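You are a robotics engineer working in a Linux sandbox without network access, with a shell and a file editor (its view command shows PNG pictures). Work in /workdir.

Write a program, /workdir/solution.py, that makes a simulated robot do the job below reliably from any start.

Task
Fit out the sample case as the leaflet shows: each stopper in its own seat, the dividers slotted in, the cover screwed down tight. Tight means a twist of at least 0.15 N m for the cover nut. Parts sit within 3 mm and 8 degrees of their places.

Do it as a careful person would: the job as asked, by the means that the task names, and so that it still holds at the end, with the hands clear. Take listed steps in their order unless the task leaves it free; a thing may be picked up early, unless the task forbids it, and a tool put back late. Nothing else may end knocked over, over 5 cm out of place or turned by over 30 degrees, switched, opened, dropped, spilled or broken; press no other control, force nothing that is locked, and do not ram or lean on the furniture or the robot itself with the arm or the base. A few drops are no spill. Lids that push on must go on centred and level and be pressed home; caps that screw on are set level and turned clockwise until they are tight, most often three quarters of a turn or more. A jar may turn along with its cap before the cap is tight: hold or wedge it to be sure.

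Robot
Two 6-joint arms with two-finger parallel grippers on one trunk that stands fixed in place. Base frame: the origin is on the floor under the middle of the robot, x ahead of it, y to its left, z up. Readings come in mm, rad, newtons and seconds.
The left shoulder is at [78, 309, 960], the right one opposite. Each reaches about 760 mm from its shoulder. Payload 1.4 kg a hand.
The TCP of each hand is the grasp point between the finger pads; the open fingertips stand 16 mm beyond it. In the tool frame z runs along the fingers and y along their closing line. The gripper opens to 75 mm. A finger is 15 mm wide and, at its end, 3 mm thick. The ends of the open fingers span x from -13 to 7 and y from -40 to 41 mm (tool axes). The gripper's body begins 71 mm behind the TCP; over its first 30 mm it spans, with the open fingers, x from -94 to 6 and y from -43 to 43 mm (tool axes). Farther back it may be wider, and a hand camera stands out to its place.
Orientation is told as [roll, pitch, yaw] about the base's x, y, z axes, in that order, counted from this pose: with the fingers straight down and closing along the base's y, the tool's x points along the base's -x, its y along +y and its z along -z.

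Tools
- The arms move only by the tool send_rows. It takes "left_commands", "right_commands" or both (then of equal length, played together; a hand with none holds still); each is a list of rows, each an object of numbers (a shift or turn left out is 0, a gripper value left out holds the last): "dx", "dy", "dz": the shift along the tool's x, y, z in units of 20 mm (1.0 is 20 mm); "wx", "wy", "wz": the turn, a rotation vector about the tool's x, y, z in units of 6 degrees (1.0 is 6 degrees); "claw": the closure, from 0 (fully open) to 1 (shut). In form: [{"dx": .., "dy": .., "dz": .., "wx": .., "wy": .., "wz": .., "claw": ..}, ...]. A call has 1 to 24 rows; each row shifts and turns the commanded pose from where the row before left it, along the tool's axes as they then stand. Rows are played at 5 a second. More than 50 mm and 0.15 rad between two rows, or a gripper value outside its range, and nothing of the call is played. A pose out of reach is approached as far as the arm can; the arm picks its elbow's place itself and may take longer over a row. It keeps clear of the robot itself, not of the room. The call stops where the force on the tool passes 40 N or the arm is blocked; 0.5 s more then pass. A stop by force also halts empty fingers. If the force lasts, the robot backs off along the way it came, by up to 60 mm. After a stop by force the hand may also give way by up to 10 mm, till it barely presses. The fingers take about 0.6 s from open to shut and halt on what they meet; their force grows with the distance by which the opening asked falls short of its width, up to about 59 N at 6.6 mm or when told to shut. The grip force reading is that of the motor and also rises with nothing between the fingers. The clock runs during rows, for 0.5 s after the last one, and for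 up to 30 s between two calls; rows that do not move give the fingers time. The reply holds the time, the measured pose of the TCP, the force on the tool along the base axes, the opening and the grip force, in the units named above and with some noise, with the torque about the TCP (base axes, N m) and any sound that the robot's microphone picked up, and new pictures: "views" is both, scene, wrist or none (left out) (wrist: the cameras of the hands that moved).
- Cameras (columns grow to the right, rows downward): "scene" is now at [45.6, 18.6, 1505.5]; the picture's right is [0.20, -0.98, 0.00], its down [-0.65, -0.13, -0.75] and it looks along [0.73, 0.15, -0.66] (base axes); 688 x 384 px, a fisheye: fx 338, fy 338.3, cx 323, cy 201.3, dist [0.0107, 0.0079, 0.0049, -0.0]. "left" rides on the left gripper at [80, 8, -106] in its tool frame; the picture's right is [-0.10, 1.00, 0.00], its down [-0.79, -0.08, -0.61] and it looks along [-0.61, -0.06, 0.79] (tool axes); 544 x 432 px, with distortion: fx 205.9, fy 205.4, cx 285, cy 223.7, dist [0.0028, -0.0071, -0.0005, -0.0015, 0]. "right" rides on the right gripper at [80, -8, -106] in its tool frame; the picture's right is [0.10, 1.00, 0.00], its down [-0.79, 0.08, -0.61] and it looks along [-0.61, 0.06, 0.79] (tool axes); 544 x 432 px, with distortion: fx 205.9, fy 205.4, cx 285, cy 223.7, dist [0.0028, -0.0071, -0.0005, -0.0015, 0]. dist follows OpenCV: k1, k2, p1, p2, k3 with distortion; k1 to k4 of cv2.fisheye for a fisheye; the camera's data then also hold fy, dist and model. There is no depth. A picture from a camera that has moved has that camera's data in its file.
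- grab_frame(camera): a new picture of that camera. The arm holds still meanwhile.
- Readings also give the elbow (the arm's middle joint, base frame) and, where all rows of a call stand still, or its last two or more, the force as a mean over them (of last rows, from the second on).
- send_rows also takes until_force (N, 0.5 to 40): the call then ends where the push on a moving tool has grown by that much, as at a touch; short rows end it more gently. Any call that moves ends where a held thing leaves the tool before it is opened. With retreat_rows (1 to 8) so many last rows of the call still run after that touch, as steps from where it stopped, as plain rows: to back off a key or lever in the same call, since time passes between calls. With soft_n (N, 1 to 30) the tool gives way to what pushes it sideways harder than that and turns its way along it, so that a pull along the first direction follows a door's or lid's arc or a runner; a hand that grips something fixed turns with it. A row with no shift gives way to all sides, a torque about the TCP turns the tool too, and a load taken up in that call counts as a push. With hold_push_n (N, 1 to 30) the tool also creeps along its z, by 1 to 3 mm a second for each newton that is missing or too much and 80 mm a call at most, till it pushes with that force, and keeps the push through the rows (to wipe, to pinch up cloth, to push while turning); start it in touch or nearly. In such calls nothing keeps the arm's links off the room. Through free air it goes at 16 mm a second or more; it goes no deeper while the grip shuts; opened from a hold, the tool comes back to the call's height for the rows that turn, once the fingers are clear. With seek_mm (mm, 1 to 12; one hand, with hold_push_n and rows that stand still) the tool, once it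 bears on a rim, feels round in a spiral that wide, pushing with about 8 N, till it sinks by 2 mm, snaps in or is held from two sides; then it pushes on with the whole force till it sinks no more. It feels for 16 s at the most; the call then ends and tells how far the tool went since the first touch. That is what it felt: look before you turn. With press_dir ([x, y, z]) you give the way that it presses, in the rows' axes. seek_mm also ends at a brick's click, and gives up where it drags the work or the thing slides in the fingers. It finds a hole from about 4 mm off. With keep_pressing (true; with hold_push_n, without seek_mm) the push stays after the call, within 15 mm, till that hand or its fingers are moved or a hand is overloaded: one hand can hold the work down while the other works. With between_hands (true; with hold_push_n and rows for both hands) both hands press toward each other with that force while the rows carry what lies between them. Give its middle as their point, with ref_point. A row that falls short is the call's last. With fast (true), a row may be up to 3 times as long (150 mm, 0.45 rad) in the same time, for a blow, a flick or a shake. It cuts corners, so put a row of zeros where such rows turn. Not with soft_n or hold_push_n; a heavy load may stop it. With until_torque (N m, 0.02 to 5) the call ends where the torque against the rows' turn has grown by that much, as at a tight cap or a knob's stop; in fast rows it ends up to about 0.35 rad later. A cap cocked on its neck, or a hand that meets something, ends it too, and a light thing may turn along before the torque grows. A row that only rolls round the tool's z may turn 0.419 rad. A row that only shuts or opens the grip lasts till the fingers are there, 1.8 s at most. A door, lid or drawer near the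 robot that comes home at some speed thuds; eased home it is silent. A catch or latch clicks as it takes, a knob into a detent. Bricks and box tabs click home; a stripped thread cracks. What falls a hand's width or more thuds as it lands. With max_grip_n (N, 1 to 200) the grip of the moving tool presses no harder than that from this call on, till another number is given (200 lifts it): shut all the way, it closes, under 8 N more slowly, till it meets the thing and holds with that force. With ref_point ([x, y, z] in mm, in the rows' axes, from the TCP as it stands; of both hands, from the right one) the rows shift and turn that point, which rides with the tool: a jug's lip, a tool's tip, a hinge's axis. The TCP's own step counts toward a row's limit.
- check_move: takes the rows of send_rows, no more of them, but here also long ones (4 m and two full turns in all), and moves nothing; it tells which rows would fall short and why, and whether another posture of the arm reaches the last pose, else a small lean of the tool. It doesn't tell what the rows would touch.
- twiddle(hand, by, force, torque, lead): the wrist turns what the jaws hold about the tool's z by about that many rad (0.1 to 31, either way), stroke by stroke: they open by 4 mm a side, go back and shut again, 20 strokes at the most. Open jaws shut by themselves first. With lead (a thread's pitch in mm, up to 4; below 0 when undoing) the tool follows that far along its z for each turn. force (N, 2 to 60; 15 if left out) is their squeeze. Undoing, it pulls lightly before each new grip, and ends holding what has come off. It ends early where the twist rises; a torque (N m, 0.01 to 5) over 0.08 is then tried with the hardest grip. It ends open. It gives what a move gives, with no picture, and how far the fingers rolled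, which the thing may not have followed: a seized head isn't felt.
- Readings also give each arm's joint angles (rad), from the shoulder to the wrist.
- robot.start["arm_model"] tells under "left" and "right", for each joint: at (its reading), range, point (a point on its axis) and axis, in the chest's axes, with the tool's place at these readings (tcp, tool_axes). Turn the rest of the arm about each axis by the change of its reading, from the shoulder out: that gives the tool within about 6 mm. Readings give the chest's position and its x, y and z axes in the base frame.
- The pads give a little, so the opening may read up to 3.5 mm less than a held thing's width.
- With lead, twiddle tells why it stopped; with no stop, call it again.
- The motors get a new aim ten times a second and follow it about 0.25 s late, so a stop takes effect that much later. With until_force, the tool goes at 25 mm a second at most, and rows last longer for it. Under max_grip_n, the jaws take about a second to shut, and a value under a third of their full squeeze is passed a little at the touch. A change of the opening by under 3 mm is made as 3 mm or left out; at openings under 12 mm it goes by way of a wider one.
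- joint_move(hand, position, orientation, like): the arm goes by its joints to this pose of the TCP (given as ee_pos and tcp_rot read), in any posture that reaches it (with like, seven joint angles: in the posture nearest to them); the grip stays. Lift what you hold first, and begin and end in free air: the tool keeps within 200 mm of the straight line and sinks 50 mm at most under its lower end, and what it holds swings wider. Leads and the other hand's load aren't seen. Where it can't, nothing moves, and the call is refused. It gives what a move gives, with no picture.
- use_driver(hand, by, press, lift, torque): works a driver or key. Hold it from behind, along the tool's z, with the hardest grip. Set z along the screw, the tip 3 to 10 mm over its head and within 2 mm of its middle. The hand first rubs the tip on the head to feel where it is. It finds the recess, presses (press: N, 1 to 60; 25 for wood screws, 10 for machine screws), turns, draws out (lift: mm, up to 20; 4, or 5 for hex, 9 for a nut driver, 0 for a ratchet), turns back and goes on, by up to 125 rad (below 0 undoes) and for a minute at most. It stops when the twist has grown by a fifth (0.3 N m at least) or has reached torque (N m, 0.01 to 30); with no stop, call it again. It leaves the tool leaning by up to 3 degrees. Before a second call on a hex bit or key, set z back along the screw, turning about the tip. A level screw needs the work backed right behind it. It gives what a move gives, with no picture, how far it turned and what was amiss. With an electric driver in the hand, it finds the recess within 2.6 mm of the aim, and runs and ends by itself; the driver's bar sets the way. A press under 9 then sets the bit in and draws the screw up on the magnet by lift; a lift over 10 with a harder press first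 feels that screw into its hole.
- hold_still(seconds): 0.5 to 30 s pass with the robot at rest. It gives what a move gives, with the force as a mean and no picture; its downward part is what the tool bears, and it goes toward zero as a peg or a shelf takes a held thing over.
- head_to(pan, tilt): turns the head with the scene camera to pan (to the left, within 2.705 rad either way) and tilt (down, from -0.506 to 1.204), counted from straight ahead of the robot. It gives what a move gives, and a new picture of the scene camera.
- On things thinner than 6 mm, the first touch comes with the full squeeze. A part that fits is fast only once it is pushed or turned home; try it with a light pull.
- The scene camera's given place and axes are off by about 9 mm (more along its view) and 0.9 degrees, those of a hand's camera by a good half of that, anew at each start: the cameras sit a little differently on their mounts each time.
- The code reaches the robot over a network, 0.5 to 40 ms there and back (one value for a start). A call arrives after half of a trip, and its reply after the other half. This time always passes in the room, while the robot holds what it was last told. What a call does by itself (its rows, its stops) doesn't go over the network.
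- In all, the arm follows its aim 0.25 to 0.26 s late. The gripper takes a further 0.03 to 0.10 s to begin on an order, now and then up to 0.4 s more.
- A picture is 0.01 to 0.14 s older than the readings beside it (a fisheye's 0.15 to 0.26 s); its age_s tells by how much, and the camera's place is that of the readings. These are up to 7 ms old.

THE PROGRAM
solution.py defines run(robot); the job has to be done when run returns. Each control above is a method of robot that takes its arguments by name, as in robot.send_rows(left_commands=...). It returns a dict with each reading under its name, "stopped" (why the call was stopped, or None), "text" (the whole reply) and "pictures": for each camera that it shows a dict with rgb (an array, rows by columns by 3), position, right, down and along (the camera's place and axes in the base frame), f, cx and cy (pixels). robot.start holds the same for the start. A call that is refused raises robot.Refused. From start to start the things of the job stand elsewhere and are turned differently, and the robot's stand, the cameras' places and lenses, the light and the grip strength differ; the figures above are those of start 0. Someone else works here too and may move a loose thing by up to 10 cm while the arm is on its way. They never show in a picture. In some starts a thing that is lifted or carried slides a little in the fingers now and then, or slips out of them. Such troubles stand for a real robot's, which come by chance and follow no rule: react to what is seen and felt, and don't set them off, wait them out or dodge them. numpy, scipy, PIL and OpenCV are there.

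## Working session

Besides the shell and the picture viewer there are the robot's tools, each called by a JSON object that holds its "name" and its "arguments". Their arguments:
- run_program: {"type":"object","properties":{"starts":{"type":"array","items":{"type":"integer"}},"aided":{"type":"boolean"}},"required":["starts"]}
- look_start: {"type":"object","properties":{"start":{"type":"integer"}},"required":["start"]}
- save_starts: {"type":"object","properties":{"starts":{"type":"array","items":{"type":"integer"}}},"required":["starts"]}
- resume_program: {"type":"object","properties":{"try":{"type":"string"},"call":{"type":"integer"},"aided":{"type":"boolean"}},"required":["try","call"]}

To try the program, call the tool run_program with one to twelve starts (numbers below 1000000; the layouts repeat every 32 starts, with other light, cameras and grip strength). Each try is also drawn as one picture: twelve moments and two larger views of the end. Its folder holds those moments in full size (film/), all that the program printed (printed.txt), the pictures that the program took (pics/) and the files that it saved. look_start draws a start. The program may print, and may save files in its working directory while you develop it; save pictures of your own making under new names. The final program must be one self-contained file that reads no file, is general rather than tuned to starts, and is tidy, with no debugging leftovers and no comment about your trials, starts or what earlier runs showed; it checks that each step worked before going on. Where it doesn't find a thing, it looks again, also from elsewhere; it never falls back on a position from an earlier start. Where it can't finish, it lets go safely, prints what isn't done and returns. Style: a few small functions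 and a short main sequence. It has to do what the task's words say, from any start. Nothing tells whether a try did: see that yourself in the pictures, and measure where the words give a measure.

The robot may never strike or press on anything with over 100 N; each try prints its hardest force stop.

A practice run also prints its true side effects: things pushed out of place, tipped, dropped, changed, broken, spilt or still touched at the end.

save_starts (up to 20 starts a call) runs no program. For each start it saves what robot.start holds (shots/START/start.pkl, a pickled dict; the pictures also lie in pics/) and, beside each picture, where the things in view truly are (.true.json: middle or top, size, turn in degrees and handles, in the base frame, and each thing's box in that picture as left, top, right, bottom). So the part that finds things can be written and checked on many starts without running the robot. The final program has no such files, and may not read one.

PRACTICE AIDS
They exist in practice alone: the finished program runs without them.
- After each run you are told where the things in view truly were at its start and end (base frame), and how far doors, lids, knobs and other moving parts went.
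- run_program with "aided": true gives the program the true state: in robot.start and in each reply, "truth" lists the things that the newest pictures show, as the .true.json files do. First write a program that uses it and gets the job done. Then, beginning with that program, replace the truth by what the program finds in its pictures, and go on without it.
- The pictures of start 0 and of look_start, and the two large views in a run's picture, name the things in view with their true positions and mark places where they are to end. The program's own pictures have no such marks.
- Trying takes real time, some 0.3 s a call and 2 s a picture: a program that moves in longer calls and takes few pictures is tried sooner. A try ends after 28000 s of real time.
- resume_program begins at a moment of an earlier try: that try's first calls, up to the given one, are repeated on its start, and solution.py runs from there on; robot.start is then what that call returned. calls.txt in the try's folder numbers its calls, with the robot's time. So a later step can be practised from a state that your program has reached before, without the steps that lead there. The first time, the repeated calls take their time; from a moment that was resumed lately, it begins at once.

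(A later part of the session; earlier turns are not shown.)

```bash
cd /workdir && sed -n 1,430p src/60_steps.py
```

```text
# ---------------------------------------------------------------- taking, carrying and setting down

TIPS = np.array([[0, -12, 12.0], [0, 12, 12]])


def upright(thing):
    return flat(*thing.place, thing.yaw)


def square_to_pads(arm, plate):
    """The pads turn a divider until its faces, or else its edges, lie flat on them."""
    pivot, normal = frame(arm.pose[:3, 3]), plate.pose[:3, 0 if arm.opening < 20 else 2]
    about = np.cross(normal, arm.pose[:3, 1] * np.sign(arm.pose[:3, 1] @ normal))
    plate.at(pivot @ frame(R=turn(about / np.sinc(np.arcsin(norm(about)) / np.pi))) @ inv(pivot) @ plate.pose)


def take(bench, arm, thing, hand, force, spare=14, width=None):
    """Grips a thing, with the hand in that pose relative to where the thing is thought to be."""
    stand, width = lambda: thing.pose if thing.play is None else upright(thing), width or thing.width
    goal = lambda grip=inv(stand()) @ hand: stand() @ grip
    within = 1.0 if thing in bench.small_things else 2.2
    if not bench.holder(thing):
        bench.other(arm).rest()
    arm.jaws(width + spare)
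    for _ in range(4):
        arm.travel(arm.above(goal(), 35), max(CLEAR, goal()[2, 3] + 45))
        if bench.observe(arm, thing, 3) < 10:
            break
    arm.glide(arm.above(goal(), 25), arm.above(goal(), 8))
    for _ in range(3):
        if bench.observe(arm, thing) > 8 * within:
            raise Trouble(f"the {thing.name} is being moved")
        if arm.landing(goal(), TIPS, [1])[1] < 1.5 * within and abs(arm.height(goal(), TIPS)) < 0.6 + within:
            break
        arm.poise(goal(), TIPS, within, tilt=2)
    if arm.height(goal(), TIPS) > 4 + within:
        raise Trouble(f"the fingers don't get down to the {thing.name}")
    if thing in bench.dividers and not thing.base:
        arm.lower(goal(), TIPS, 4)
    arm.jaws(0, force)
    log(" shut", (inv(goal()) @ arm.pose)[:3, 3]) if norm((goal() - arm.pose)[:3, 3]) > 3 else None  # DEV
    arm.relax()
    log(" gripped", arm.opening, (inv(goal()) @ arm.pose)[:3, 3])  # DEV
    if not (2 if thing in bench.dividers else width - 4.5) < arm.opening < width + 2:
        raise Trouble(f"the fingers didn't get the {thing.name}")
    if thing in bench.dividers:
        square_to_pads(arm, thing)
    thing.at(moved(thing.pose, -put(inv(arm.pose) @ thing.pose, thing.middle)[1] * arm.pose[:3, 1]))
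    if thing not in bench.dividers:
        bench.align(arm.view(), arm, {thing: thing.doubt(1)}, sway=STEADY)
    thing.on(arm.hand).astray = False


def let_go(arm, thing, base, spare=12):
    arm.relax()
    arm.jaws(arm.opening + spare)
    thing.on(base)


def bare_table(bench, view, area):
    like, expected, _ = likeness(view, bench.things, area)
    return (like[..., 0] > 0.45) & (expected == 0)


def bare_place(bench, arm, aside=0):
    """A bare place where the arm reaches straight down, at least that far to its side of the table."""
    area = grid((450, -(310 + aside / 2) * arm.sign), (120, 310 - aside / 2), 4, TABLE)
    bare = np.pad(np.uint8(bare_table(bench, bench.scene(), area)), 1)
    room = 4 * cv2.distanceTransform(bare, cv2.DIST_L2, 5)[1:-1, 1:-1]
    worth = np.minimum(room, 60) - 0.3 * np.maximum(norm(area - arm.base, axis=2) - 510, 0) - 0.01 * np.abs(area[..., 1])
    log(" bare", room.ravel()[worth.argmax()], area.reshape(-1, 3)[worth.argmax()])  # DEV
    return frame(area.reshape(-1, 3)[worth.argmax()])


def spare_place(bench, arm, thing):
    """Where a thing can wait."""
    if thing in bench.dividers:
        return bench.case.pose @ flat(131, (thing.half - 151.5) * arm.sign, 0, 90 - 90 * arm.sign)
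    if thing in bench.stoppers and arm is bench.right:
        vacant = [t.home for t in bench.stoppers if t is thing or t.round and thing.round and t.base is bench.case]
        return bench.tray.pose @ moved(min(vacant, key=lambda T: T[1, 3]), (-25 * thing.round, 0, 0))
    return thing.home if thing is bench.cover else bare_place(bench, arm)


def askew(thing, pose):
    """By how many degrees a thing in that pose is tipped out of its proper stance."""
    return np.degrees(abs(np.arcsin(np.clip(pose[2, :3] @ thing.axis, -1, 1)) - np.arcsin(thing.axis[2])))


def unrest(thing, pose):
    """What speaks against letting go of a thing in that pose: it should come to rest properly, or else on its side."""
    return np.interp(askew(thing, pose), (0, 45, 90, 135, 180), (0, 20, 12, 32, 24))


def rest_pose(bench, arm, thing, place):
    """The best pose in which the hand can set down what it holds."""
    def worth(T):
        total = bench.ease(arm, T @ inv(thing.local), arm.opening + 12, thing) - unrest(thing, T)
        if askew(thing, T) > 45 and total > -50:     # it has to be taken once more, with the fingers leaning far back
            again = tips_at(put(T, thing.middle) - 6 * UP, heading(T[:3, :3] @ thing.axis), -38)
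            return total + max(bench.ease(arm, again, thing.width + 10, thing), -10) / 2 - 6
        return total - 20 * (not thing.round) * abs(T[:3, 0] @ place[:3, 1])

    ways = (tool(UP, side, lean) @ thing.local for side in range(0, 360, 10) for lean in range(-40, 47, 3))
    return max((moved(thing.resting(T[:3, :3]), place[:3, 3]) for T in ways), key=worth)


def toppling_pose(bench, arm, plate, place):
    """The pose in which a divider is let go to lie flat; if it is held by its faces, it is to fall toward the robot."""
    lean, by_faces = np.degrees(np.arcsin(plate.local[2, 1] * -np.sign(plate.local[0, 1]))), arm.opening < 20
    R = turn((0, -0.25 * by_faces, 0)) @ (place @ tool(UP, 90, np.clip(lean, 0, 44)) @ plate.local)[:3, :3]
    return moved(plate.resting(R), place[:3, 3] + (16 * by_faces, 0, 0))


def lowest_way(bench, arm, thing, goal):
    """The least height at which the hand and what it holds pass well over everything."""
    points = np.vstack([hand_points(round(arm.opening)), put(thing.local, thing.corners)])
    for clear in np.arange(TABLE + 38, CLEAR, 8):
        ends = arm.raised(arm.pose, clear), arm.raised(goal, clear)
        swept = np.vstack([put(between(*ends, share), points) for share in np.linspace(0, 1, 40)])
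        if min(t.gap(swept) for t in bench.things[1:] if t is not thing) > 15:
            return clear
    return CLEAR


def set_down(bench, arm, thing, place):
    goal = (toppling_pose if thing in bench.dividers else rest_pose)(bench, arm, thing, place) @ inv(thing.local)
    log(" down", goal[:3, 2], askew(thing, goal @ thing.local), lowest_way(bench, arm, thing, arm.lifted(goal, 12)) - TABLE)  # DEV
    arm.travel(arm.lifted(goal, 12), lowest_way(bench, arm, thing, arm.lifted(goal, 12)), step=20)
    arm.lower(goal, TIPS, 2)
    let_go(arm, thing, None, max(12, 36 - arm.opening))
    thing.at(moved(thing.pose, (place[2, 3] - put(thing.pose, thing.corners)[:, 2].min()) * UP))
    if askew(thing, thing.pose) < 25:
        thing.at(flat(*thing.place[:2], place[2, 3], thing.yaw))
    arm.glide(arm.above(arm.pose, 25), step=5)


def carry(bench, arm, thing, *poses, **options):
    """Moves a held thing through poses in the case."""
    arm.glide(*(bench.case.pose @ T @ inv(thing.local) for T in poses), **options)


def bring(bench, arm, thing, pose, clear=CLEAR):
    """Brings a held thing to a pose over the case, and looks at the case from there."""
    for _ in range(3):
        arm.travel(bench.case.pose @ pose @ inv(thing.local), clear)
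        if bench.observe(arm, bench.case, 3) < 15:
            return


def heights(thing, marks):
    """How high above the case's floor the marks on a thing are."""
    return put(thing.pose, marks)[:, 2] - TABLE - FLOOR


def aim(bench, arm, thing, goal, marks, within, look=True, helper=None):
    """Poises a held thing over a pose in the case, so that lowering lands its marks there."""
    for first in (True, False, False, False):
        view, before = arm.view(), thing.local
        seen = bench.observe_held(arm, thing, view)
        if look:
            bench.observe(arm, bench.case, 1, view)
        if helper and (first or not seen):
            seen += bench.observe_across(helper, thing)
        if not seen or norm((thing.local - before)[:3, 3]) > (25 if helper else 7):
            thing.astray = thing in bench.dividers
            raise Trouble(f"the {thing.name} has slid in the fingers")
        hand, points = bench.case.pose @ goal @ inv(thing.local), put(thing.local, marks)
        if arm.landing(hand, points, [1])[1] < within and 2 < arm.height(hand, points) < 9:
            break
        arm.poise(hand, points, 0.7 * within, 6)
    return hand, points


def enter(bench, arm, thing, seat, marks, depth, within, rest=0.0, look=True):
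    """Lowers a held thing straight into its seat, down to the height where it is to be let go."""
    for shift in 2 * within * np.array([(0, 0), (0, 1), (0, -1), (1, 0), (-1, 0), (1, 1), (-1, -1), (1, -1), (-1, 1)]):
        carry(bench, arm, thing, moved(seat, (*shift, depth + 10)))
        height = arm.lower(*aim(bench, arm, thing, moved(seat, (*shift, depth)), marks, within, look), 6)
        log(" entered", height)  # DEV
        if height < -1:
            carry(bench, arm, thing, moved(seat, (rest - 2) * UP), step=5)
            log(" seated", (inv(bench.case.pose @ seat) @ thing.pose)[:3, 3])  # DEV
            if thing.place[2] - TABLE - seat[2, 3] < rest + min(2.5, depth / 2):
                return
    raise Trouble(f"the {thing.name} doesn't go into its place")


def tipped(toe, height, ahead, tip, aside=0.0):
    """A shift up and toward the toe, with a tip about the toe that raises the heel, and a swing of the heel (mm)."""
    way, length = toe / norm(toe), 2 * norm(toe)
    return frame(toe + height * UP + ahead * way, turn((tip * np.cross(UP, way) + aside * UP) / length)) @ frame(-toe)


# ---------------------------------------------------------------- stoppers and nuts that lie awkwardly

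def odd_grips(thing):
    """Hand poses for a small thing however it lies, across it or by its ends, each with the width that it meets."""
    along, lowest = thing.pose[:3, :3] @ thing.axis, put(thing.pose, thing.corners)[:, 2].min()
    ways = [(thing.bodies[-1].middle, side, thing.width) for side in range(0, 360, 20 if abs(along[2]) > 0.98 else 180)]
    ways += [(thing.middle, side, np.ptp(thing.corners @ thing.axis)) for side in (90, -90) if abs(along[2]) < 0.3]
    for (point, side, width), lean, deep in product(ways, range(-38, 43, 5), (6, 3.5)):
        point, slant = np.maximum(put(thing.pose, point), (-np.inf, -np.inf, lowest + 7.5)), np.radians(abs(lean))
        yield tool(point, heading(along) + side, lean) @ frame((0, 0, (deep - 5.5 * np.sin(slant)) / np.cos(slant) - 16)), width, deep


def odd_grip(bench, thing):
    """The arm, hand pose and width by which a small thing can best be set straight, or None."""
    def worth(arm, hand, width, deep):
        ends = (tool(UP, 0, lean) @ inv(hand) @ thing.pose for lean in range(-22, 45, 6))
        return bench.ease(arm, hand, width + 10, thing) - min(unrest(thing, T) for T in ends) + 1.2 * deep

    options = [(arm, *grip) for grip in odd_grips(thing) if bench.gap(grip[0], grip[1] + 10, thing) > -0.5
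               for arm in bench.arms if arm.room(grip[0]) > 0.06]
    return options and max(options, key=lambda option: worth(*option))[:3]


def rake_free(bench, thing):
    """Drags a part out of a tight spot, or nearer, with the fingertips on its top."""
    arm, points, long = bench.nearest(thing.place), put(thing.pose, thing.corners), thing in bench.dividers
    top = np.r_[thing.centre[:2], points[:, 2].max()]
    if long:
        face(arm, thing)
        top = put(thing.pose, (0, 22 - thing.half, 18.5 + 16 * thing.pose[2, 2])) + 2 * UP
    space = lambda shift: sum(min(t.gap(points + k * shift + BOX * UP) for t in bench.things[1:] if t is not thing) for k in (0.3, 0.6, 1))
    shift = max(((25 + 35 * long) * T[:3, 0] for T in turns(range(0, 360, 15))),
                key=lambda shift: min(space(shift), 30) - 0.2 * max(norm(top + shift - arm.base), 520))
    hand = bench.roomiest(arm, [arm.over(top, lean, roll, 16) for lean in (0, 20) for roll in range(-90, 91, 30)], 8, thing)
    log("rake", arm.side, top, shift)  # DEV
    bench.other(arm).rest()
    arm.jaws(8)
    arm.travel(arm.lifted(hand, 15))
    arm.poise(hand, TIPS, 2, 10, tilt=3)
    arm.lower(hand, TIPS, 4)
    arm.glide(moved(arm.pose, shift), step=4, push=1)
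    thing.at(moved(thing.pose, shift))


def take_small(bench, thing, plan, force, spare):
    """Takes a stopper or a nut as planned. While there is no plan, it is set down afresh, or dragged to where that can be done."""
    for _ in range(6):
        if askew(thing, thing.pose) < 20 and (way := plan(bench, thing)):
            return take(bench, way[0], thing, way[1], force, spare)
        if way := odd_grip(bench, thing):
            log("straighten", way[0].side, way[1][:3, 2], way[2], askew(thing, thing.pose))  # DEV
            place = spare_place(bench, way[0], thing)
            take(bench, way[0], thing, way[1], force, 10, way[2])
            set_down(bench, way[0], thing, place)
        else:
            rake_free(bench, thing)
        bench.look_again(thing)
    raise Trouble(f"the {thing.name} can't be set straight")


# ---------------------------------------------------------------- bringing the case within reach, and back

def nut_arm(bench, nut):
    return bench.arms[bench.nuts.index(nut) // 2]


def nut_grip(bench, nut):
    """The nut's arm and a hand pose for it, or None."""
    arm = nut_arm(bench, nut)
    toward = heading(nut.place - arm.base) - nut.yaw
    hands = [nut.pose @ tips_at(3 * UP, toward + side, lean) for side in (0, 20, -20, 40, -40, 60, -60, 80, -80) for lean in range(0, 45, 4)]
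    hand = bench.roomiest(arm, hands, 42, nut)
    return (arm, hand) if arm.room(hand) > 0.05 and bench.gap(hand, 42, nut) > 0.5 else None


def park_nut(bench, nut):
    """Sets a nut aside, at the side of the arm that is to screw it on."""
    place = bare_place(bench, nut_arm(bench, nut), 220)
    take_small(bench, nut, nut_grip, 15, 17)
    set_down(bench, nut_arm(bench, nut), nut, place)


def shove_case(bench, goal, touch):
    """Slides the case with both fingertips on its front wall; touch is their x in the case's frame."""
    arm, case = bench.right, bench.case
    hook, off = tips_at((touch, 0, 20), 0, 30), 14 * np.sign(touch + 73)
    arm.jaws(75)
    for _ in range(3):
        arm.travel(case.pose @ moved(hook, (off, 0, 50)))
        if bench.observe(arm, case, 3) < 10:
            break
    arm.glide(case.pose @ moved(hook, (off, 0, 0)))
    target = goal
    for _ in range(3):
        arm.glide(target @ hook, step=8)
        pushed = arm.pose @ inv(hook)
        case.at(flat(*pushed[:2, 3], TABLE, heading(pushed[:3, 0])))
        bench.observe(arm, case, 5)
        log("case", case.place, case.yaw, arm.reply["right_contact_force"])  # DEV
        if abs(case.place[0] - goal[0, 3]) < 6:
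            break
        target = moved(target, (goal[0, 3] - case.place[0], 0, 0))
    arm.glide(case.pose @ moved(hook, (off, 0, 0)), case.pose @ moved(hook, (off, 0, 60)))
    if abs(case.place[0] - goal[0, 3]) > 15:
        raise Trouble("the case doesn't slide")


def draw_case(bench):
    """Draws the case to where both hands reach its studs straight down, between the tray and the cover."""
    area = grid((400, 0), (120, 160), 4, TABLE)
    edge = area[(bare_table(bench, bench.scene(), area).mean(1) > 0.5).argmax(), 0, 0]
    right, left = (put(t.pose, t.corners)[:, 1] for t in (bench.tray, bench.cover))
    log("edge", edge, right.max(), left.min())  # DEV
    bench.working_place = flat(np.clip(edge + 50, 432, 446), np.clip((right.max() + left.min()) / 2, -8, 8), TABLE)
    shove_case(bench, bench.working_place, -49.5)


def return_case(bench):
    bench.left.rest()
    shove_case(bench, moved(bench.case.home, (-22, 0, 0)), -90)


# ---------------------------------------------------------------- the stoppers

def stopper_grip(bench, stopper):
    """An arm and a hand pose that leave room both where the stopper is and at its seat, or None."""
    sides = range(-80, 81, 20) if stopper.round else [0, 180]
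    here, options = stopper.pose @ flat(0, 0, 0, -stopper.yaw * stopper.round), []
    for arm, lean in product(bench.arms, range(4, 37, 4)):
        grips = [tips_at((0, 0, stopper.hold), side, lean) for side in sides]
        pick, place = (np.array([bench.ease(arm, T @ G, stopper.width + spare, stopper) for G in grips]) - 0.01 * np.abs(sides)
                       for T, spare in ((here, 14), (bench.case.pose @ moved(stopper.seat, 3 * UP), 8)))
        options.append((pick.max() + place.max() - 0.12 * lean, arm, here @ grips[pick.argmax()]))
    worth, arm, hand = max(options, key=lambda option: option[0])
    log(stopper.name, arm.side, worth, hand[:3, 2], arm.reply["t"])  # DEV
    return (arm, hand) if worth > -20 and bench.gap(hand, stopper.width + 14, stopper) > 0.5 else None


def edge_into_ring(bench, arm, stopper, seat):
    """Sets the stopper's edge into the ring, draws it against the ring's wall and lays it level."""
    radius = stopper.corners[:, 0].max()
    toes, tip = [put(flat(0, 0, 0, yaw), (radius, 0, 0)) for yaw in range(0, 360, 30)], 0.32 * radius
    hand = lambda toe: bench.case.pose @ seat @ tipped(toe, 0, 0, tip) @ inv(stopper.local)
    toe = max(toes, key=lambda toe: bench.ease(arm, hand(toe), stopper.width, stopper) + 0.05 * (hand(toe) @ arm.eye)[2, 3])
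    for _ in range(4):
        carry(bench, arm, stopper, seat @ tipped(toe, RING + 10, -2.5, tip))
        arm.lower(*aim(bench, arm, stopper, seat @ tipped(toe, RING, -2.5, tip), [toe], 1.0), 4)
        carry(bench, arm, stopper, seat @ tipped(toe, 0, 3, tip), step=1.5, push=1)
        log(" drawn", (inv(bench.case.pose @ seat) @ stopper.pose)[:3, 3], heights(stopper, [toe]))  # DEV
        for aside in (0, 3, -3):
            carry(bench, arm, stopper, seat @ frame(np.cross(UP, toe) * aside / radius) @ tipped(toe, -2, 2, 0), step=5, push=1)
            log(" level", (inv(bench.case.pose @ seat) @ stopper.pose)[:3, 3])  # DEV
            if heights(stopper, [(0, 0, 0)])[0] < 1.5:
                return arm.press(3, stopper.place)
    raise Trouble(f"the {stopper.name} doesn't go into its ring")


def seat_stopper(bench, stopper):
    take_small(bench, stopper, stopper_grip, 10, 14)
    arm = bench.holder(stopper)
    seats = [stopper.seat @ T for T in turns(range(0, 360, 10 if stopper.round else 180))]
    hand = lambda seat: bench.case.pose @ seat @ inv(stopper.local)
    seat = max(seats, key=lambda T: bench.ease(arm, hand(T), stopper.width + 8, stopper) - 0.01 * abs(heading(-hand(T)[:3, 0])))
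    bring(bench, arm, stopper, moved(seat, 45 * UP))
    if stopper.round:
        edge_into_ring(bench, arm, stopper, seat)
    else:
        enter(bench, arm, stopper, seat, [(x, 0, 0) for x in (-20, 20)], BOX, 0.8, max(BOX - stopper.hold, 0))
    let_go(arm, stopper, bench.case, 8)
    arm.glide(moved(arm.pose, 25 * UP), step=5)
    return arm


def in_seat(bench, stopper):
    off = put(inv(bench.case.pose @ stopper.seat) @ stopper.pose, stopper.middle) - stopper.middle
    log(" off seat", off, askew(stopper, stopper.pose))  # DEV
    return norm(off) < (2.2 if stopper.round else 3) and askew(stopper, stopper.pose) < 6


def put_stopper(bench, stopper):
    """Seats a stopper, unless it sits already, and looks whether it does."""
    arm = bench.right if in_seat(bench, stopper) else seat_stopper(bench, stopper)
    if stopper.astray:      # it has just been seen in its seat from three sides
        stopper.on(bench.case).astray = False
        return
    bench.other(arm).rest()
    arm.travel(arm.over(put(bench.case.pose, stopper.seat[:3, 3]) + [15, 0, 85], 5), TABLE + 85)
    view = arm.view()
    bench.observe(arm, stopper.on(bench.case, stopper.seat).base, view=view)
    if not (bench.align(view, arm, {stopper: stopper.doubt(1.5)}, sway=STEADY) and in_seat(bench, stopper)):
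        raise Trouble(f"the {stopper.name} isn't in its seat")


# ---------------------------------------------------------------- the dividers
# A divider can only be gripped squarely if its plane passes near the shoulder, so its rack is turned for that.
# Its heel is the end at the hand, its toe the other one.

def face(arm, plate):
    """Makes the divider's nearer end its heel. Tells which way along its x leads away from the arm."""
    plate.local = plate.local @ flat(0, 0, 0, 180 * (put(inv(plate.pose), arm.base)[1] > 0))
    return -np.sign(put(inv(plate.pose), arm.base)[0])


def heel_grip(plate, lean, slant=0):
    return tips_at((0, -plate.hold, 23), 90 + slant, lean)


def square_grip(bench, arm, plate, rack_pose=None):
    """A grip near the heel of a divider in its rack, or None. Its clips let it tilt a little toward the arm.
    For a pose that the rack is yet to be given, some reach is kept in hand."""
    pose = upright(plate) if rack_pose is None else rack_pose @ inv(plate.base.pose) @ upright(plate)
    away = -np.sign(put(inv(pose), arm.base)[0])
    for lean, tilt in product(range(30, 53 if rack_pose is None else 47, 2), (0, 0.06)):
        grip = frame(R=turn((0, -away * tilt * (lean > 40), 0))) @ heel_grip(plate, lean)
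        if arm.room(pose @ grip) > min(0.3, 1.45 - lean / 40) and bench.gap(pose @ grip, 18, plate.base) > 3:
            return grip
    return None


def astride(bench, arm, plate, grip, opening):
    """Lowers the open fingers to both sides of a divider."""
    bench.other(arm).rest()
    arm.jaws(opening)
    arm.travel(arm.lifted(upright(plate) @ grip, 28))
    if bench.observe(arm, plate) > 25:
        raise Trouble(f"the {plate.name} is being moved")
    arm.poise(upright(plate) @ grip, TIPS, 2, 22, tilt=3)
    arm.lower(upright(plate) @ grip, TIPS)


def swing(plate, yaw):
    """A turn of the long divider and its rack about the point that stays when its heel is moved."""
    pivot = upright(plate) @ flat(0, 40, 0)
    return pivot @ flat(0, 0, 0, yaw) @ inv(pivot)
```

```bash
cd /workdir && sed -n 431,900p src/60_steps.py
```

```text
def plan_hook(bench, arm, plate):
    """How to draw the long divider within reach with one pad behind its top edge: cost, grip, opening and shift."""
    away, pose = face(arm, plate), upright(plate)
    needed = next((yaw for yaw in range(50) if square_grip(bench, arm, plate, swing(plate, -away * yaw) @ plate.base.pose) is not None), 50)
    shift = put(swing(plate, -away * min(needed + 3, 20)) @ pose, (0, -130, 0)) - put(pose, (0, -130, 0))
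    wedge = lambda slant, lean, _: np.degrees(np.arctan(np.tan(np.radians(lean)) * np.sin(np.radians(slant))))
    others = [t for t in bench.things if t is not plate]
    for (slant, lean, roll), opening in product(sorted(product(range(15, 80, 5), range(36, 61, 3), range(15, 76, 15)),
                                                       key=lambda way: max(wedge(*way), 30) + 0.1 * way[2]), (30, 42)):
        grip = tool((5 * away, -130, 37), 90 - away * slant, lean, away * roll) \
            @ frame((-5.5, away * opening / 2, 12 / np.cos(np.radians(lean)) - 16))
        if arm.room(pose @ grip) > 0.06:
            points = put(pose @ grip, hand_points(opening))
            if min(t.gap(np.vstack([points, points + shift])) for t in others) > 7 \
                    and plate.gap(points) > 0 and plate.gap(points + 6 * away * pose[:3, 0]) > 1:
                return wedge(slant, lean, roll) + 2 * needed, grip, opening, shift - 5 * away * pose[:3, 0]
    return np.inf, None, 0, None


def draw_long_rack(bench, arm):
    """Draws one end of the long divider toward the robot, until a hand can take it."""
    plate, rack = bench.long_divider, bench.long_rack
    bench.other(arm).rest()
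    for _ in range(6):
        away = face(arm, plate)
        arm.jaws(75)
        arm.travel(arm.over(put(plate.pose, (-60 * away, -60, 85)), 25))
        bench.observe(arm, plate, 6)
        rack.home = rack.pose if rack.home is None else rack.home
        log(" rack", plate.base.place, plate.base.yaw, plate.local[:3, 3], np.degrees(angle(plate.local)))  # DEV
        if square_grip(bench, arm, plate, rack.pose) is not None:
            return
        cost, grip, opening, shift = plan_hook(bench, arm, plate)
        if grip is None:
            break
        log("hook", arm.side, cost, grip[:3, 2], opening, shift)  # DEV
        astride(bench, arm, plate, grip, opening)
        arm.glide(moved(arm.pose, shift), step=3, push=0.5)
        rack.at(swing(plate, -away * np.degrees((norm(shift) - 5) / 170)) @ rack.pose)
        arm.glide(arm.lifted(arm.pose, 35), step=6)
    raise Trouble("the long divider stays out of reach")


def turn_back(bench, rack):
    """Pushes on a clip of an empty rack until the rack is turned about as it was."""
    arm = min(bench.arms, key=lambda arm: norm(put(rack.pose, rack.clips) - arm.base, axis=1).min())
    bench.other(arm).rest()
    tips = lambda clip, way, mm: arm.over(put(rack.pose, clip + mm * way + 11 * UP), 30, 70, ahead=16)
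    for _ in range(5):
        off = heading((inv(rack.pose) @ rack.home)[:3, 0])
        log(" off home", off, rack.place - rack.home[:3, 3])  # DEV
        lever = lambda clip, way: np.sign(off) * np.cross(clip, way)[2]
        if abs(off) < 20:
            return
        pushes = [push for push in product(rack.clips, np.vstack([np.eye(3)[:2], -np.eye(3)[:2]])) if lever(*push) > 40]
        clip, way = min(pushes, key=lambda push: norm(put(rack.pose, push[0]) - arm.base) + push[0] @ push[1])
        behind = (rack.corners[:, :2] ** 2).sum(1).max() / lever(clip, way)
        goal = lambda yaw: tips(clip, way, np.radians(yaw) * (behind + lever(clip, way)) - 13)
        yaw = next((yaw for yaw in np.arange(min(abs(off) - 11, 15), 3, -1) if arm.room(goal(yaw)) > 0.03), 0)
        if not yaw:
            break
        arm.jaws(10)
        arm.travel(arm.lifted(tips(clip, way, -28), 25))
        bench.observe(arm, rack, 3)
        arm.poise(tips(clip, way, -28), TIPS, 3, 15, tilt=4)
        arm.lower(tips(clip, way, -28), TIPS)
        back, pivot = arm.lifted(tips(clip, way, -24), 45), frame(np.sign(off) * behind * np.cross(UP, way))
        arm.glide(goal(yaw), step=4)
        rack.at(rack.pose @ pivot @ flat(0, 0, 0, np.sign(off) * yaw) @ inv(pivot))
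        arm.glide(back)
        bench.observe(arm, rack, 6)
    if abs(off) > 28:
        raise Trouble(f"the {rack.name} stays turned")


def slide_rack(arm, rack, goal):
    """Slides the short rack toward a pose, as far as the arm reaches, by the divider in the fingers."""
    hold = inv(rack.pose) @ arm.pose
    way = [rack.pose] + list(takewhile(lambda T: arm.room(T @ hold) > 0.05, (between(rack.pose, goal, k / 20) for k in range(1, 21))))
    arm.glide(*(T @ hold for T in way[::-4][::-1]), step=5)
    arm.relax()
    rack.at(way[-1])
    log(" slid", len(way), goal[:3, 3], heading(goal[:3, 0]))  # DEV


def turn_rack(bench, arm, plate, goal):
    """Brings the short rack toward a pose, by one of its dividers. The jaws first turn it square to them."""
    rack, away = plate.base, face(arm, plate)
    forks = ((heel_grip(plate, 46, -away * slant), slant) for slant in range(0, 60, 2))
    grip, slant = next((G, slant) for G, slant in forks if arm.room(upright(plate) @ G) > 0.12 or slant == 58)
    log("fork", slant, rack.place, rack.yaw)  # DEV
    astride(bench, arm, plate, moved(grip, (6 * away * np.sin(np.radians(slant)), 0, 2)),
            20 * np.tan(np.radians(slant)) + 18 / np.cos(np.radians(slant)))
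    pivot = frame(put(plate.pose, (0, -plate.hold, 0)))
    arm.jaws(0, 30)
    rack.at(pivot @ flat(0, 0, 0, -away * slant) @ inv(pivot) @ rack.pose)
    with suppress(Trouble):
        bench.observe(arm, plate, 5)
    log(" turned", rack.place, rack.yaw, arm.opening, plate.local[:3, 3])  # DEV
    slide_rack(arm, rack, goal)
    arm.jaws(20)
    arm.glide(arm.lifted(arm.pose, 45))
    view = arm.view()
    bench.observe(arm, plate, 4, view)
    bench.align(view, arm, {plate: 4 * plate.play}, sway=STEADY, widths=[1], good=plate.match)
    log(" dragged", rack.place, rack.yaw, plate.local[:3, 3])  # DEV


def handy_place(bench, arm, rack, plates):
    """The pose nearest to the rack's home, clear of the other things, in which its dividers are within reach."""
    away, others = face(arm, plates[0]), [t for t in bench.things[1:] if not t.rides(rack)]
    outline = grid((0, 0), (72, 72), 8, 4).reshape(-1, 3)
    moves = [m for m in product(range(0, 84, 3), range(-30, 1, 10), range(-30, 31, 10)) if np.hypot(*m[1:]) < 33]
    for yaw, x, y in sorted(moves, key=lambda m: max(m[0], 12) + 0.12 * len(plates) * np.hypot(*m[1:])):
        pose = moved(rack.home @ flat(0, 0, 0, -away * yaw), (x, y, 0))
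        if all(square_grip(bench, arm, p, moved(pose, (3 * len(plates) - 3, 0, 0))) is not None for p in plates[::-1]) \
                and min(t.gap(put(pose, outline)) for t in others) > 2:
            return pose
    raise Trouble("there is no room to turn the short rack")


def unrack(bench, plate):
    """Takes a divider out of its rack. Of the short ones the farthest comes first, and the last one slides the rack back."""
    rack, arm, plates = plate.base, bench.right, bench.group(plate.base)[1:]
    if rack is bench.long_rack:
        arm = min(bench.arms, key=lambda arm: plan_hook(bench, arm, plate)[0])
        draw_long_rack(bench, arm)
    rack.home = rack.pose if rack.home is None else rack.home
    for each in plates:
        face(arm, each)
    for _ in range(3):
        if rack is bench.short_rack and square_grip(bench, arm, plate) is None:
            turn_rack(bench, arm, plates[0], handy_place(bench, arm, rack, plates))
    grip, homeward = square_grip(bench, arm, plate), rack is bench.short_rack and len(plates) == 1
    if grip is None:
        raise Trouble(f"the {plate.name} is out of reach")
    log(plate.name, arm.side, grip[:3, 2], arm.room(upright(plate) @ grip), arm.reply["t"])  # DEV
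    goal = handy_place(bench, arm, rack, plates) if homeward else None
    take(bench, arm, plate, upright(plate) @ grip, 200)
    if homeward:
        slide_rack(arm, rack, goal)
    lifted, way = arm.lifted(arm.pose, 22), -plate.pose[:3, 1] if plates[1:] else -np.eye(3)[0]
    free = takewhile(lambda T: bench.gap(T, 4, rack) > 8 and arm.room(T) > 0.05, (moved(lifted, mm * (way + UP / 9)) for mm in range(10, 141, 10)))
    arm.glide(lifted, step=4)
    arm.glide([lifted, *free][-1])


def loose_grips(plate):
    """Hand poses from above, across a divider however it lies, each with the width that it meets and its merit."""
    for end, back in product((1, -1), (plate.half - 25, plate.half - 55 - 36 * (plate.half > 100))):
        section, along = put(plate.pose, [(0, -end * back, z) for z in np.linspace(0, 37, 38)]), heading(end * plate.pose[:3, 1])
        low, high = section[:, 2].min(), section[:, 2].max()
        for z, slant, lean in product({low - 0.5, max(high - 13, low - 0.5), max(high - 5, low - 0.5)}, range(-36, 37, 12), range(16, 53, 4)):
            part, skew = section[section[:, 2] > z], np.radians(abs(slant))
            width = (norm((part[0] - part[-1])[:2]) + 4) / np.cos(skew) + 15 * np.tan(skew)
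            yield tips_at(np.r_[part.mean(0)[:2], z], along + slant, lean), width, back / 6 + (low - z) / 4 - abs(slant) / 4 - abs(lean - 34) / 8


def hand_over(bench, giver, plate):
    """Holds a divider, gripped by its edges, upright for the other hand to take by its faces, if there is room for both."""
    taker, grip = bench.other(giver), heel_grip(plate, 40)
    plate.local = plate.local @ flat(0, 0, 0, 180 * (inv(plate.local)[1, 3] < 0))
    places = [bench.case.pose @ flat(x, 0, 160, 90 - 90 * taker.sign + yaw) for x in (100, 120, 140) for yaw in (0, 10, -10, 20, -20)]
    room = lambda place, flip: min(giver.room(place @ flip @ inv(plate.local)), taker.room(place @ grip) - 0.2)
    place, flip = max(product(places, (np.eye(4), frame(2 * plate.middle, DOWN))), key=lambda way: room(*way))
    apart = giver.hand.gap(put(plate.pose @ flip @ grip, hand_points(26)))
    log(" meeting", room(place, flip), apart, flip[2, 2], inv(plate.local)[:3, 3])  # DEV
    if room(place, flip) > 0.05 and apart > 15:
        giver.travel(place @ flip @ inv(plate.local), CLEAR + 50, step=25)
        bench.observe_held(giver, plate)
        take(bench, taker, plate, plate.pose @ flip @ grip, 200, 22)
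        giver.jaws(62)
        giver.glide(giver.pose @ frame((0, 0, -60)), step=8)
        giver.rest()


def recover(bench, plate):
    """Gets a fallen divider back into a proper grip: it is laid flat, taken by its edges and handed over."""
    for _ in range(8):
        ways = [(bench.ease(arm, hand, width + 11, plate) + merit, arm, hand, width) for hand, width, merit in loose_grips(plate)
                for arm in bench.arms if arm.room(hand) > 0.1 and bench.gap(hand, width + 11, plate) > 0]
        if ways:
            _, arm, hand, width = max(ways, key=lambda way: way[0])
            log("loose", arm.side, (inv(plate.pose) @ hand)[:3, 2:].T.ravel(), width)  # DEV
            take(bench, arm, plate, hand, 25, 11, width)
            plate.astray = True
            arm.glide(arm.above(arm.pose, 45), step=5)
            if bench.observe_held(arm, plate) and 33 < arm.opening < 39:
                hand_over(bench, arm, plate)
            arm, plate.local = bench.holder(plate), plate.local @ flat(0, 0, 0, 180 * (inv(plate.local)[1, 3] > 0))
            _, along, up = put(inv(plate.local), (0, 0, 16))
            plate.astray = not (arm.opening < 6 and plate.pose[2, 2] > 0.95 and abs(along + plate.hold) < 17 and up < 33)
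            if not plate.astray:
                return arm.jaws(0)
            set_down(bench, arm, plate, spare_place(bench, arm, plate))
        else:
            rake_free(bench, plate)
        bench.look_again(plate)
    raise Trouble(f"the {plate.name} can't be picked up")


def slot_in(bench, arm, plate, seat, helper):
    """Sets the divider's toe into its slot, pushes it to the slot's back and sweeps the heel into the other slot.
    Tells how far it stays above the floor."""
    toe, heel = ends = np.array([[0, plate.half, 0], [0, -plate.half, 0]])
    depth = WALL - FLOOR
    sunk = lambda: depth - heights(plate, ends)
    ahead = lambda: put(inv(bench.case.pose @ seat), plate.place)[1]
    state = lambda tag: log(" " + tag, *(put(inv(bench.case.pose @ seat) @ plate.pose, ends) - ends - depth * UP).round(1))  # DEV

    def sweep(goal, pivot, done, push=0.0):
        log(" B" if push else " A")  # DEV
        for aside in (0, 4, -4, 7, -7, 0):
            if done():
                return True
            carry(bench, arm, plate, goal @ tipped(pivot, 0, 0, 0, aside), step=2.5, push=push)
            state("s")  # DEV
        return done()

    def seen_sunk():
        bench.observe(arm, bench.case)
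        bench.observe_across(helper, plate)
        state("SEEN"); log(" ", bench.case.place[:2].round(1))  # DEV
        return sunk().min()

    for short, aside in [(2, 0), (2, 0), (4, 2), (4, -2), (6, 0), (3, 3.5), (3, -3.5), (1, 0)]:
        log("try", arm.reply["t"])  # DEV
        pose = lambda sunk, ahead, tip: seat @ tipped(toe, depth - sunk, ahead, tip) @ tipped(heel, 0, 0, 0, aside * (tip > 0))
        carry(bench, arm, plate, pose(-9, -short, 10))
        arm.lower(*aim(bench, arm, plate, pose(0.5, -short, 10), ends, 1.0, helper=helper), 4.5)
        state("low")  # DEV
        if sweep(pose(6, -2.5 - short, 10), heel, lambda: sunk()[0] > 3) and sweep(pose(5, 3, 10), heel, lambda: ahead() > -0.7) \
                and sweep(pose(8, 3, 6), toe, lambda: sunk()[1] > 3.5, 1.2) and seen_sunk() > 2.5:
            carry(bench, arm, plate, pose(14, 0, 0), pose(depth + 3, 0, 0), step=4)
            if (reached := seen_sunk()) > depth - 14:
                return depth - reached
    raise Trouble(f"the {plate.name} doesn't go into its slots")


def press_home(bench, arm, plate):
    hand = plate.pose @ tips_at((0, -12, 37), 90, 25)
    arm.jaws(0, 5)
    arm.travel(arm.above(hand, 15), TABLE + 70)
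    bench.observe(arm, bench.case)
    arm.poise(hand, TIPS, 1.2, 8, tilt=3)
    arm.lower(hand, TIPS, 2)
    arm.press(3, hand[:3, 3])
    height = arm.height(hand, TIPS)
    log(" pressed", height)  # DEV
    arm.glide(arm.above(hand, 25), step=5)
    if height > 2.5:
        raise Trouble(f"the {plate.name} stands proud of the case")


def put_divider(bench, plate):
    if plate.base is bench.case:
        return press_home(bench, bench.right if plate.local[1, 1] > -0.5 else bench.left, plate)
    if plate.base in bench.racks:
        unrack(bench, plate)
    elif not bench.holder(plate):
        recover(bench, plate)
    arm = bench.holder(plate)
    helper = bench.other(arm)
    seat = flat(0, 0, FLOOR, 90 - 90 * arm.sign) if plate is bench.long_divider \
        else flat(0, SLOTS[::-1][bench.short_dividers.index(plate)], FLOOR, -90)
    away = -np.sign(put(inv(bench.case.pose @ seat), helper.base)[0])
    helper.rest()
    bring(bench, arm, plate, moved(seat, 60 * UP))
    helper.jaws(75)
    helper.travel(bench.case.pose @ seat @ tool(((0.85 * plate.half - 240) * away, plate.half / 2 - 40, 92), 90 - 78 * away, 28))
    proud = slot_in(bench, arm, plate, seat, helper)
    let_go(arm, plate, bench.case, 8)
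    plate.local = seat
    arm.glide(moved(arm.pose, 25 * UP), step=5)
    if proud > 2.5:
        press_home(bench, arm, plate)


# ---------------------------------------------------------------- the cover and its nuts

def put_cover(bench, cover):
    """The cover hides the case from the hand that holds it, so the case is sighted beforehand."""
    arm, case = bench.left, bench.case
    bench.right.rest()
    grips = [tips_at((0, 0, 7), -90, lean) for lean in range(10, 46, 3)]
    grip = max(grips, key=lambda G: min(arm.room(moved(T @ G, 40 * UP)) for T in (cover.pose, case.pose @ cover.seat)))
    arm.jaws(40)
    arm.travel(moved(case.pose @ cover.seat @ grip, 20 * UP))
    bench.observe(arm, case, 3)
    bench.observe(arm, case, 1)
    drift = arm.drift
    log("cover", grip[:3, 2], arm.reply["t"])  # DEV
    take(bench, arm, cover, cover.pose @ grip, 45, 24)
    arm.travel(moved(case.pose @ cover.seat @ inv(cover.local), 45 * UP))
    arm.drift = drift
    enter(bench, arm, cover, cover.seat, [(x, y, 0) for x, y in STUDS], STUD_TOP - WALL, 1.2, look=False)
    arm.glide(bench.working_place @ inv(case.pose) @ arm.pose, step=4, push=2)
    case.at(upright(cover) @ inv(cover.seat) @ frame((TABLE + WALL - cover.place[2]) * UP))
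    let_go(arm, cover, case)
    cover.bodies, cover.local = make_cover("haze").bodies, cover.seat
    arm.travel(arm.over(case.place + [-60, 60, 110], 15))
    view = arm.view()
    bench.align(view, arm, {case: case.doubt(3)}, [case, *bench.studs], good=FAIR)
    bench.align(view, arm, {cover: spread((1, 1, 3), 0.5)}, sway=STEADY, good=FAIR)
    log(" cover on", cover.match, cover.local[:3, 3], case.place, case.yaw)  # DEV
    if norm((cover.local - cover.seat)[:3, 3]) > 6:
        raise Trouble("the cover doesn't lie on the case")
    cover.local = cover.seat


def azimuth(arm, nut):
    """How far the upright hand is turned, counted from the line between the shoulder and the nut."""
    return (heading(-arm.pose[:3, 0]) - heading(nut.place - arm.base) + 180) % 360 - 180


def set_nut_on(bench, arm, nut, stud):
    take_small(bench, nut, nut_grip, 15, 17)
    yaw = heading(stud.place - arm.base) - heading(-arm.pose[:3, 0]) + nut.yaw - bench.case.yaw
    seat = flat(*stud.local[:2, 3], STUD_TOP - 4, yaw)
    inland = arm.over(put(bench.case.pose, (105, -225 * arm.sign, 50)))     # from here a nut that falls stays on the table
    arm.travel(inland, lowest_way(bench, arm, nut, inland), step=20)
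    bring(bench, arm, nut, moved(seat, 18 * UP), TABLE + 95)
    enter(bench, arm, nut, seat, [(0, 0, 0)], 4, 0.7)
    nut.on(stud, flat(0, 0, STUD_TOP - WALL - 4.5))


def twist_nut(arm, nut, degrees, step, torque):
    """Turns the gripped nut clockwise. Tells whether it went all the way without that much torque."""
    grip, turns = inv(nut.pose) @ arm.pose, np.linspace(0, -degrees, int(degrees / step) + 2)[1:]
    start, free = azimuth(arm, nut), False
    with suppress(Trouble):
        arm.follow(np.array([arm.solve(nut.pose @ flat(0, 0, 0, yaw) @ grip) for yaw in turns]), push=2, until_torque=torque)
        free = True
    nut.local[2, 3] = max(nut.local[2, 3] - PITCH * (start - azimuth(arm, nut)) / 360, SHEET)
    log(" t%.0f:%.2f" % (start - azimuth(arm, nut), arm.reply[arm.side + "_moment"][2]), "" if free else "stop")  # DEV
    return free


def grip_nut(bench, arm, nut, side, force):
    """Opens, swings back over the nut, and grips it anew."""
    hand = lambda side, height: tips_at(nut.place + height * UP, heading(nut.place - arm.base) + side, 0)
    arm.relax()
    arm.jaws(48)
    if norm(arm.pose[:3, 3] - nut.place) > 50:
        arm.travel(hand(0, 25))
    sides = np.linspace(azimuth(arm, nut), side, int(abs(side - azimuth(arm, nut)) / 7.9) + 2)
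    arm.follow(np.array([arm.solve(hand(s, 12)) for s in sides] + [arm.solve(hand(side, height)) for height in (8, 4)]))
    if not bench.align(arm.view(), arm, {bench.case: on_table(2, 0)}, [nut], STEADY):
        raise Trouble("the nut isn't on its stud")
    arm.poise(hand(side, 3.5), TIPS, 2.2, tilt=2)
    arm.jaws(0, force)
    arm.relax()
    if abs(arm.opening - nut.width + 1) > 3:
        raise Trouble("the fingers didn't get the nut")


def tighten(bench, arm, nut, friction):
    """Turns a snug nut on by small steps. Tells whether the twist has risen well above what is asked for."""
    grip_nut(bench, arm, nut, 50, 200)
    for degrees in (13, 3, 3, 3, 3, 3, 4, 4, 4, 4):
        if not twist_nut(arm, nut, degrees, 2, 0.3) or arm.reply[arm.side + "_moment"][2] - friction > TIGHT + 0.09:
            return True
    return arm.reply[arm.side + "_moment"][2] - friction > TIGHT + 0.03


def screw_nut(bench, nut):
    """Runs a nut down its stud with a light grip, stroke by stroke, and tightens it with a hard one."""
    arm, stud = bench.arms[bench.nuts.index(nut) // 2], bench.studs[bench.nuts.index(nut)]
    bench.other(arm).rest()
    log("nut", arm.side, arm.reply["t"])  # DEV
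    if nut.base is stud:
        grip_nut(bench, arm, nut, 102, 15)
    else:
        set_nut_on(bench, arm, nut, stud)
    frictions = [0.06]
    for _ in range(20):
        if twist_nut(arm, nut, azimuth(arm, nut) + 102, 7.9, 0.06):
            frictions.append(arm.reply[arm.side + "_moment"][2])
        elif tighten(bench, arm, nut, np.median(frictions)):
            let_go(arm, nut, stud, 22)
            nut.local[2, 3] = SHEET
            return arm.glide(moved(arm.pose, 30 * UP))
        grip_nut(bench, arm, nut, 102, 15)
    raise Trouble("the nut doesn't get tight")


# ---------------------------------------------------------------- the job

def free_hands(bench, for_good=False):
    """Notes what has fallen out of the fingers, and sets down what they hold. A well held divider is kept."""
    for arm in sorted(bench.arms, key=lambda arm: bool(bench.held(arm))):
        arm.read(bench.robot.hold_still(seconds=0.5))
        thing = bench.held(arm)
        if thing and arm.opening < thing.width / 2:
            print(f"The {thing.name} has fallen out of the fingers.")
            thing.on(None).at(flat(*thing.place[:2], TABLE, thing.yaw))
        if not bench.held(arm):
            arm.jaws(arm.opening + 12)
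        elif thing not in bench.dividers or thing.astray or for_good:
            place = spare_place(bench, arm, thing)
            bench.other(arm).rest()
            arm.rest(440)
            bench.observe_held(arm, thing)
            set_down(bench, arm, thing, place)


def insist(bench, step, *things):
    """Does a step; after trouble it finds the things anew and starts the step again. Tells whether it got done."""
    for attempt in range(8):
        try:
            if attempt:
                free_hands(bench)
                if attempt == 4 and step is put_divider and not bench.holder(*things):
                    things[0].on(None)
                if step is not Bench.survey:
                    bench.look_again(bench.case, *{t.base for t in things} & {bench.tray, *bench.racks}, *things)
            step(bench, *things)
            return True
        except (Trouble, bench.robot.Refused, ValueError, cv2.error) as why:
            print(f"Trouble: {why}.")
            log("TROUBLE", why, max(arm.reply["t"] for arm in bench.arms)); trouble(bench)  # DEV
    return False


def leave_safely(bench):
    with suppress(Trouble, bench.robot.Refused):
        free_hands(bench, for_good=True)
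        for arm in bench.arms:
            arm.rest()


def plan(bench):
    """The steps, each with its name and what it handles."""
    return [("the things found", Bench.survey),
            *(("a nut set aside", park_nut, nut) for nut in bench.nuts),
            ("the case drawn near", draw_case),
            *((f"the {stopper.name} seated", put_stopper, stopper) for stopper in bench.stoppers),
            *((f"the {stopper.name} checked", put_stopper, stopper) for stopper in bench.stoppers),
            ("the long divider slotted in", put_divider, bench.long_divider),
            ("the long rack turned back", turn_back, bench.long_rack),
            *(("a short divider slotted in", put_divider, plate) for plate in bench.short_dividers[::-1]),
            ("the short rack turned back", turn_back, bench.short_rack),
            *((f"the {stopper.name} checked again", put_stopper, stopper) for stopper in bench.stoppers),
            ("the cover laid on", put_cover, bench.cover),
            *(("a nut screwed tight", screw_nut, nut) for nut in bench.nuts),
            ("the case pushed back", return_case)]


def run(robot):
    bench = Bench(robot)
    undone = plan(bench)
    for name, step, *things in plan(bench):
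        if insist(bench, step, *things):
            undone.remove((name, step, *things))
        elif step not in (turn_back, screw_nut):
            break
    leave_safely(bench)
    print("Not done: " + "; ".join(name for name, *_ in undone) if undone else "The case is fitted out and its cover is screwed down.")
```

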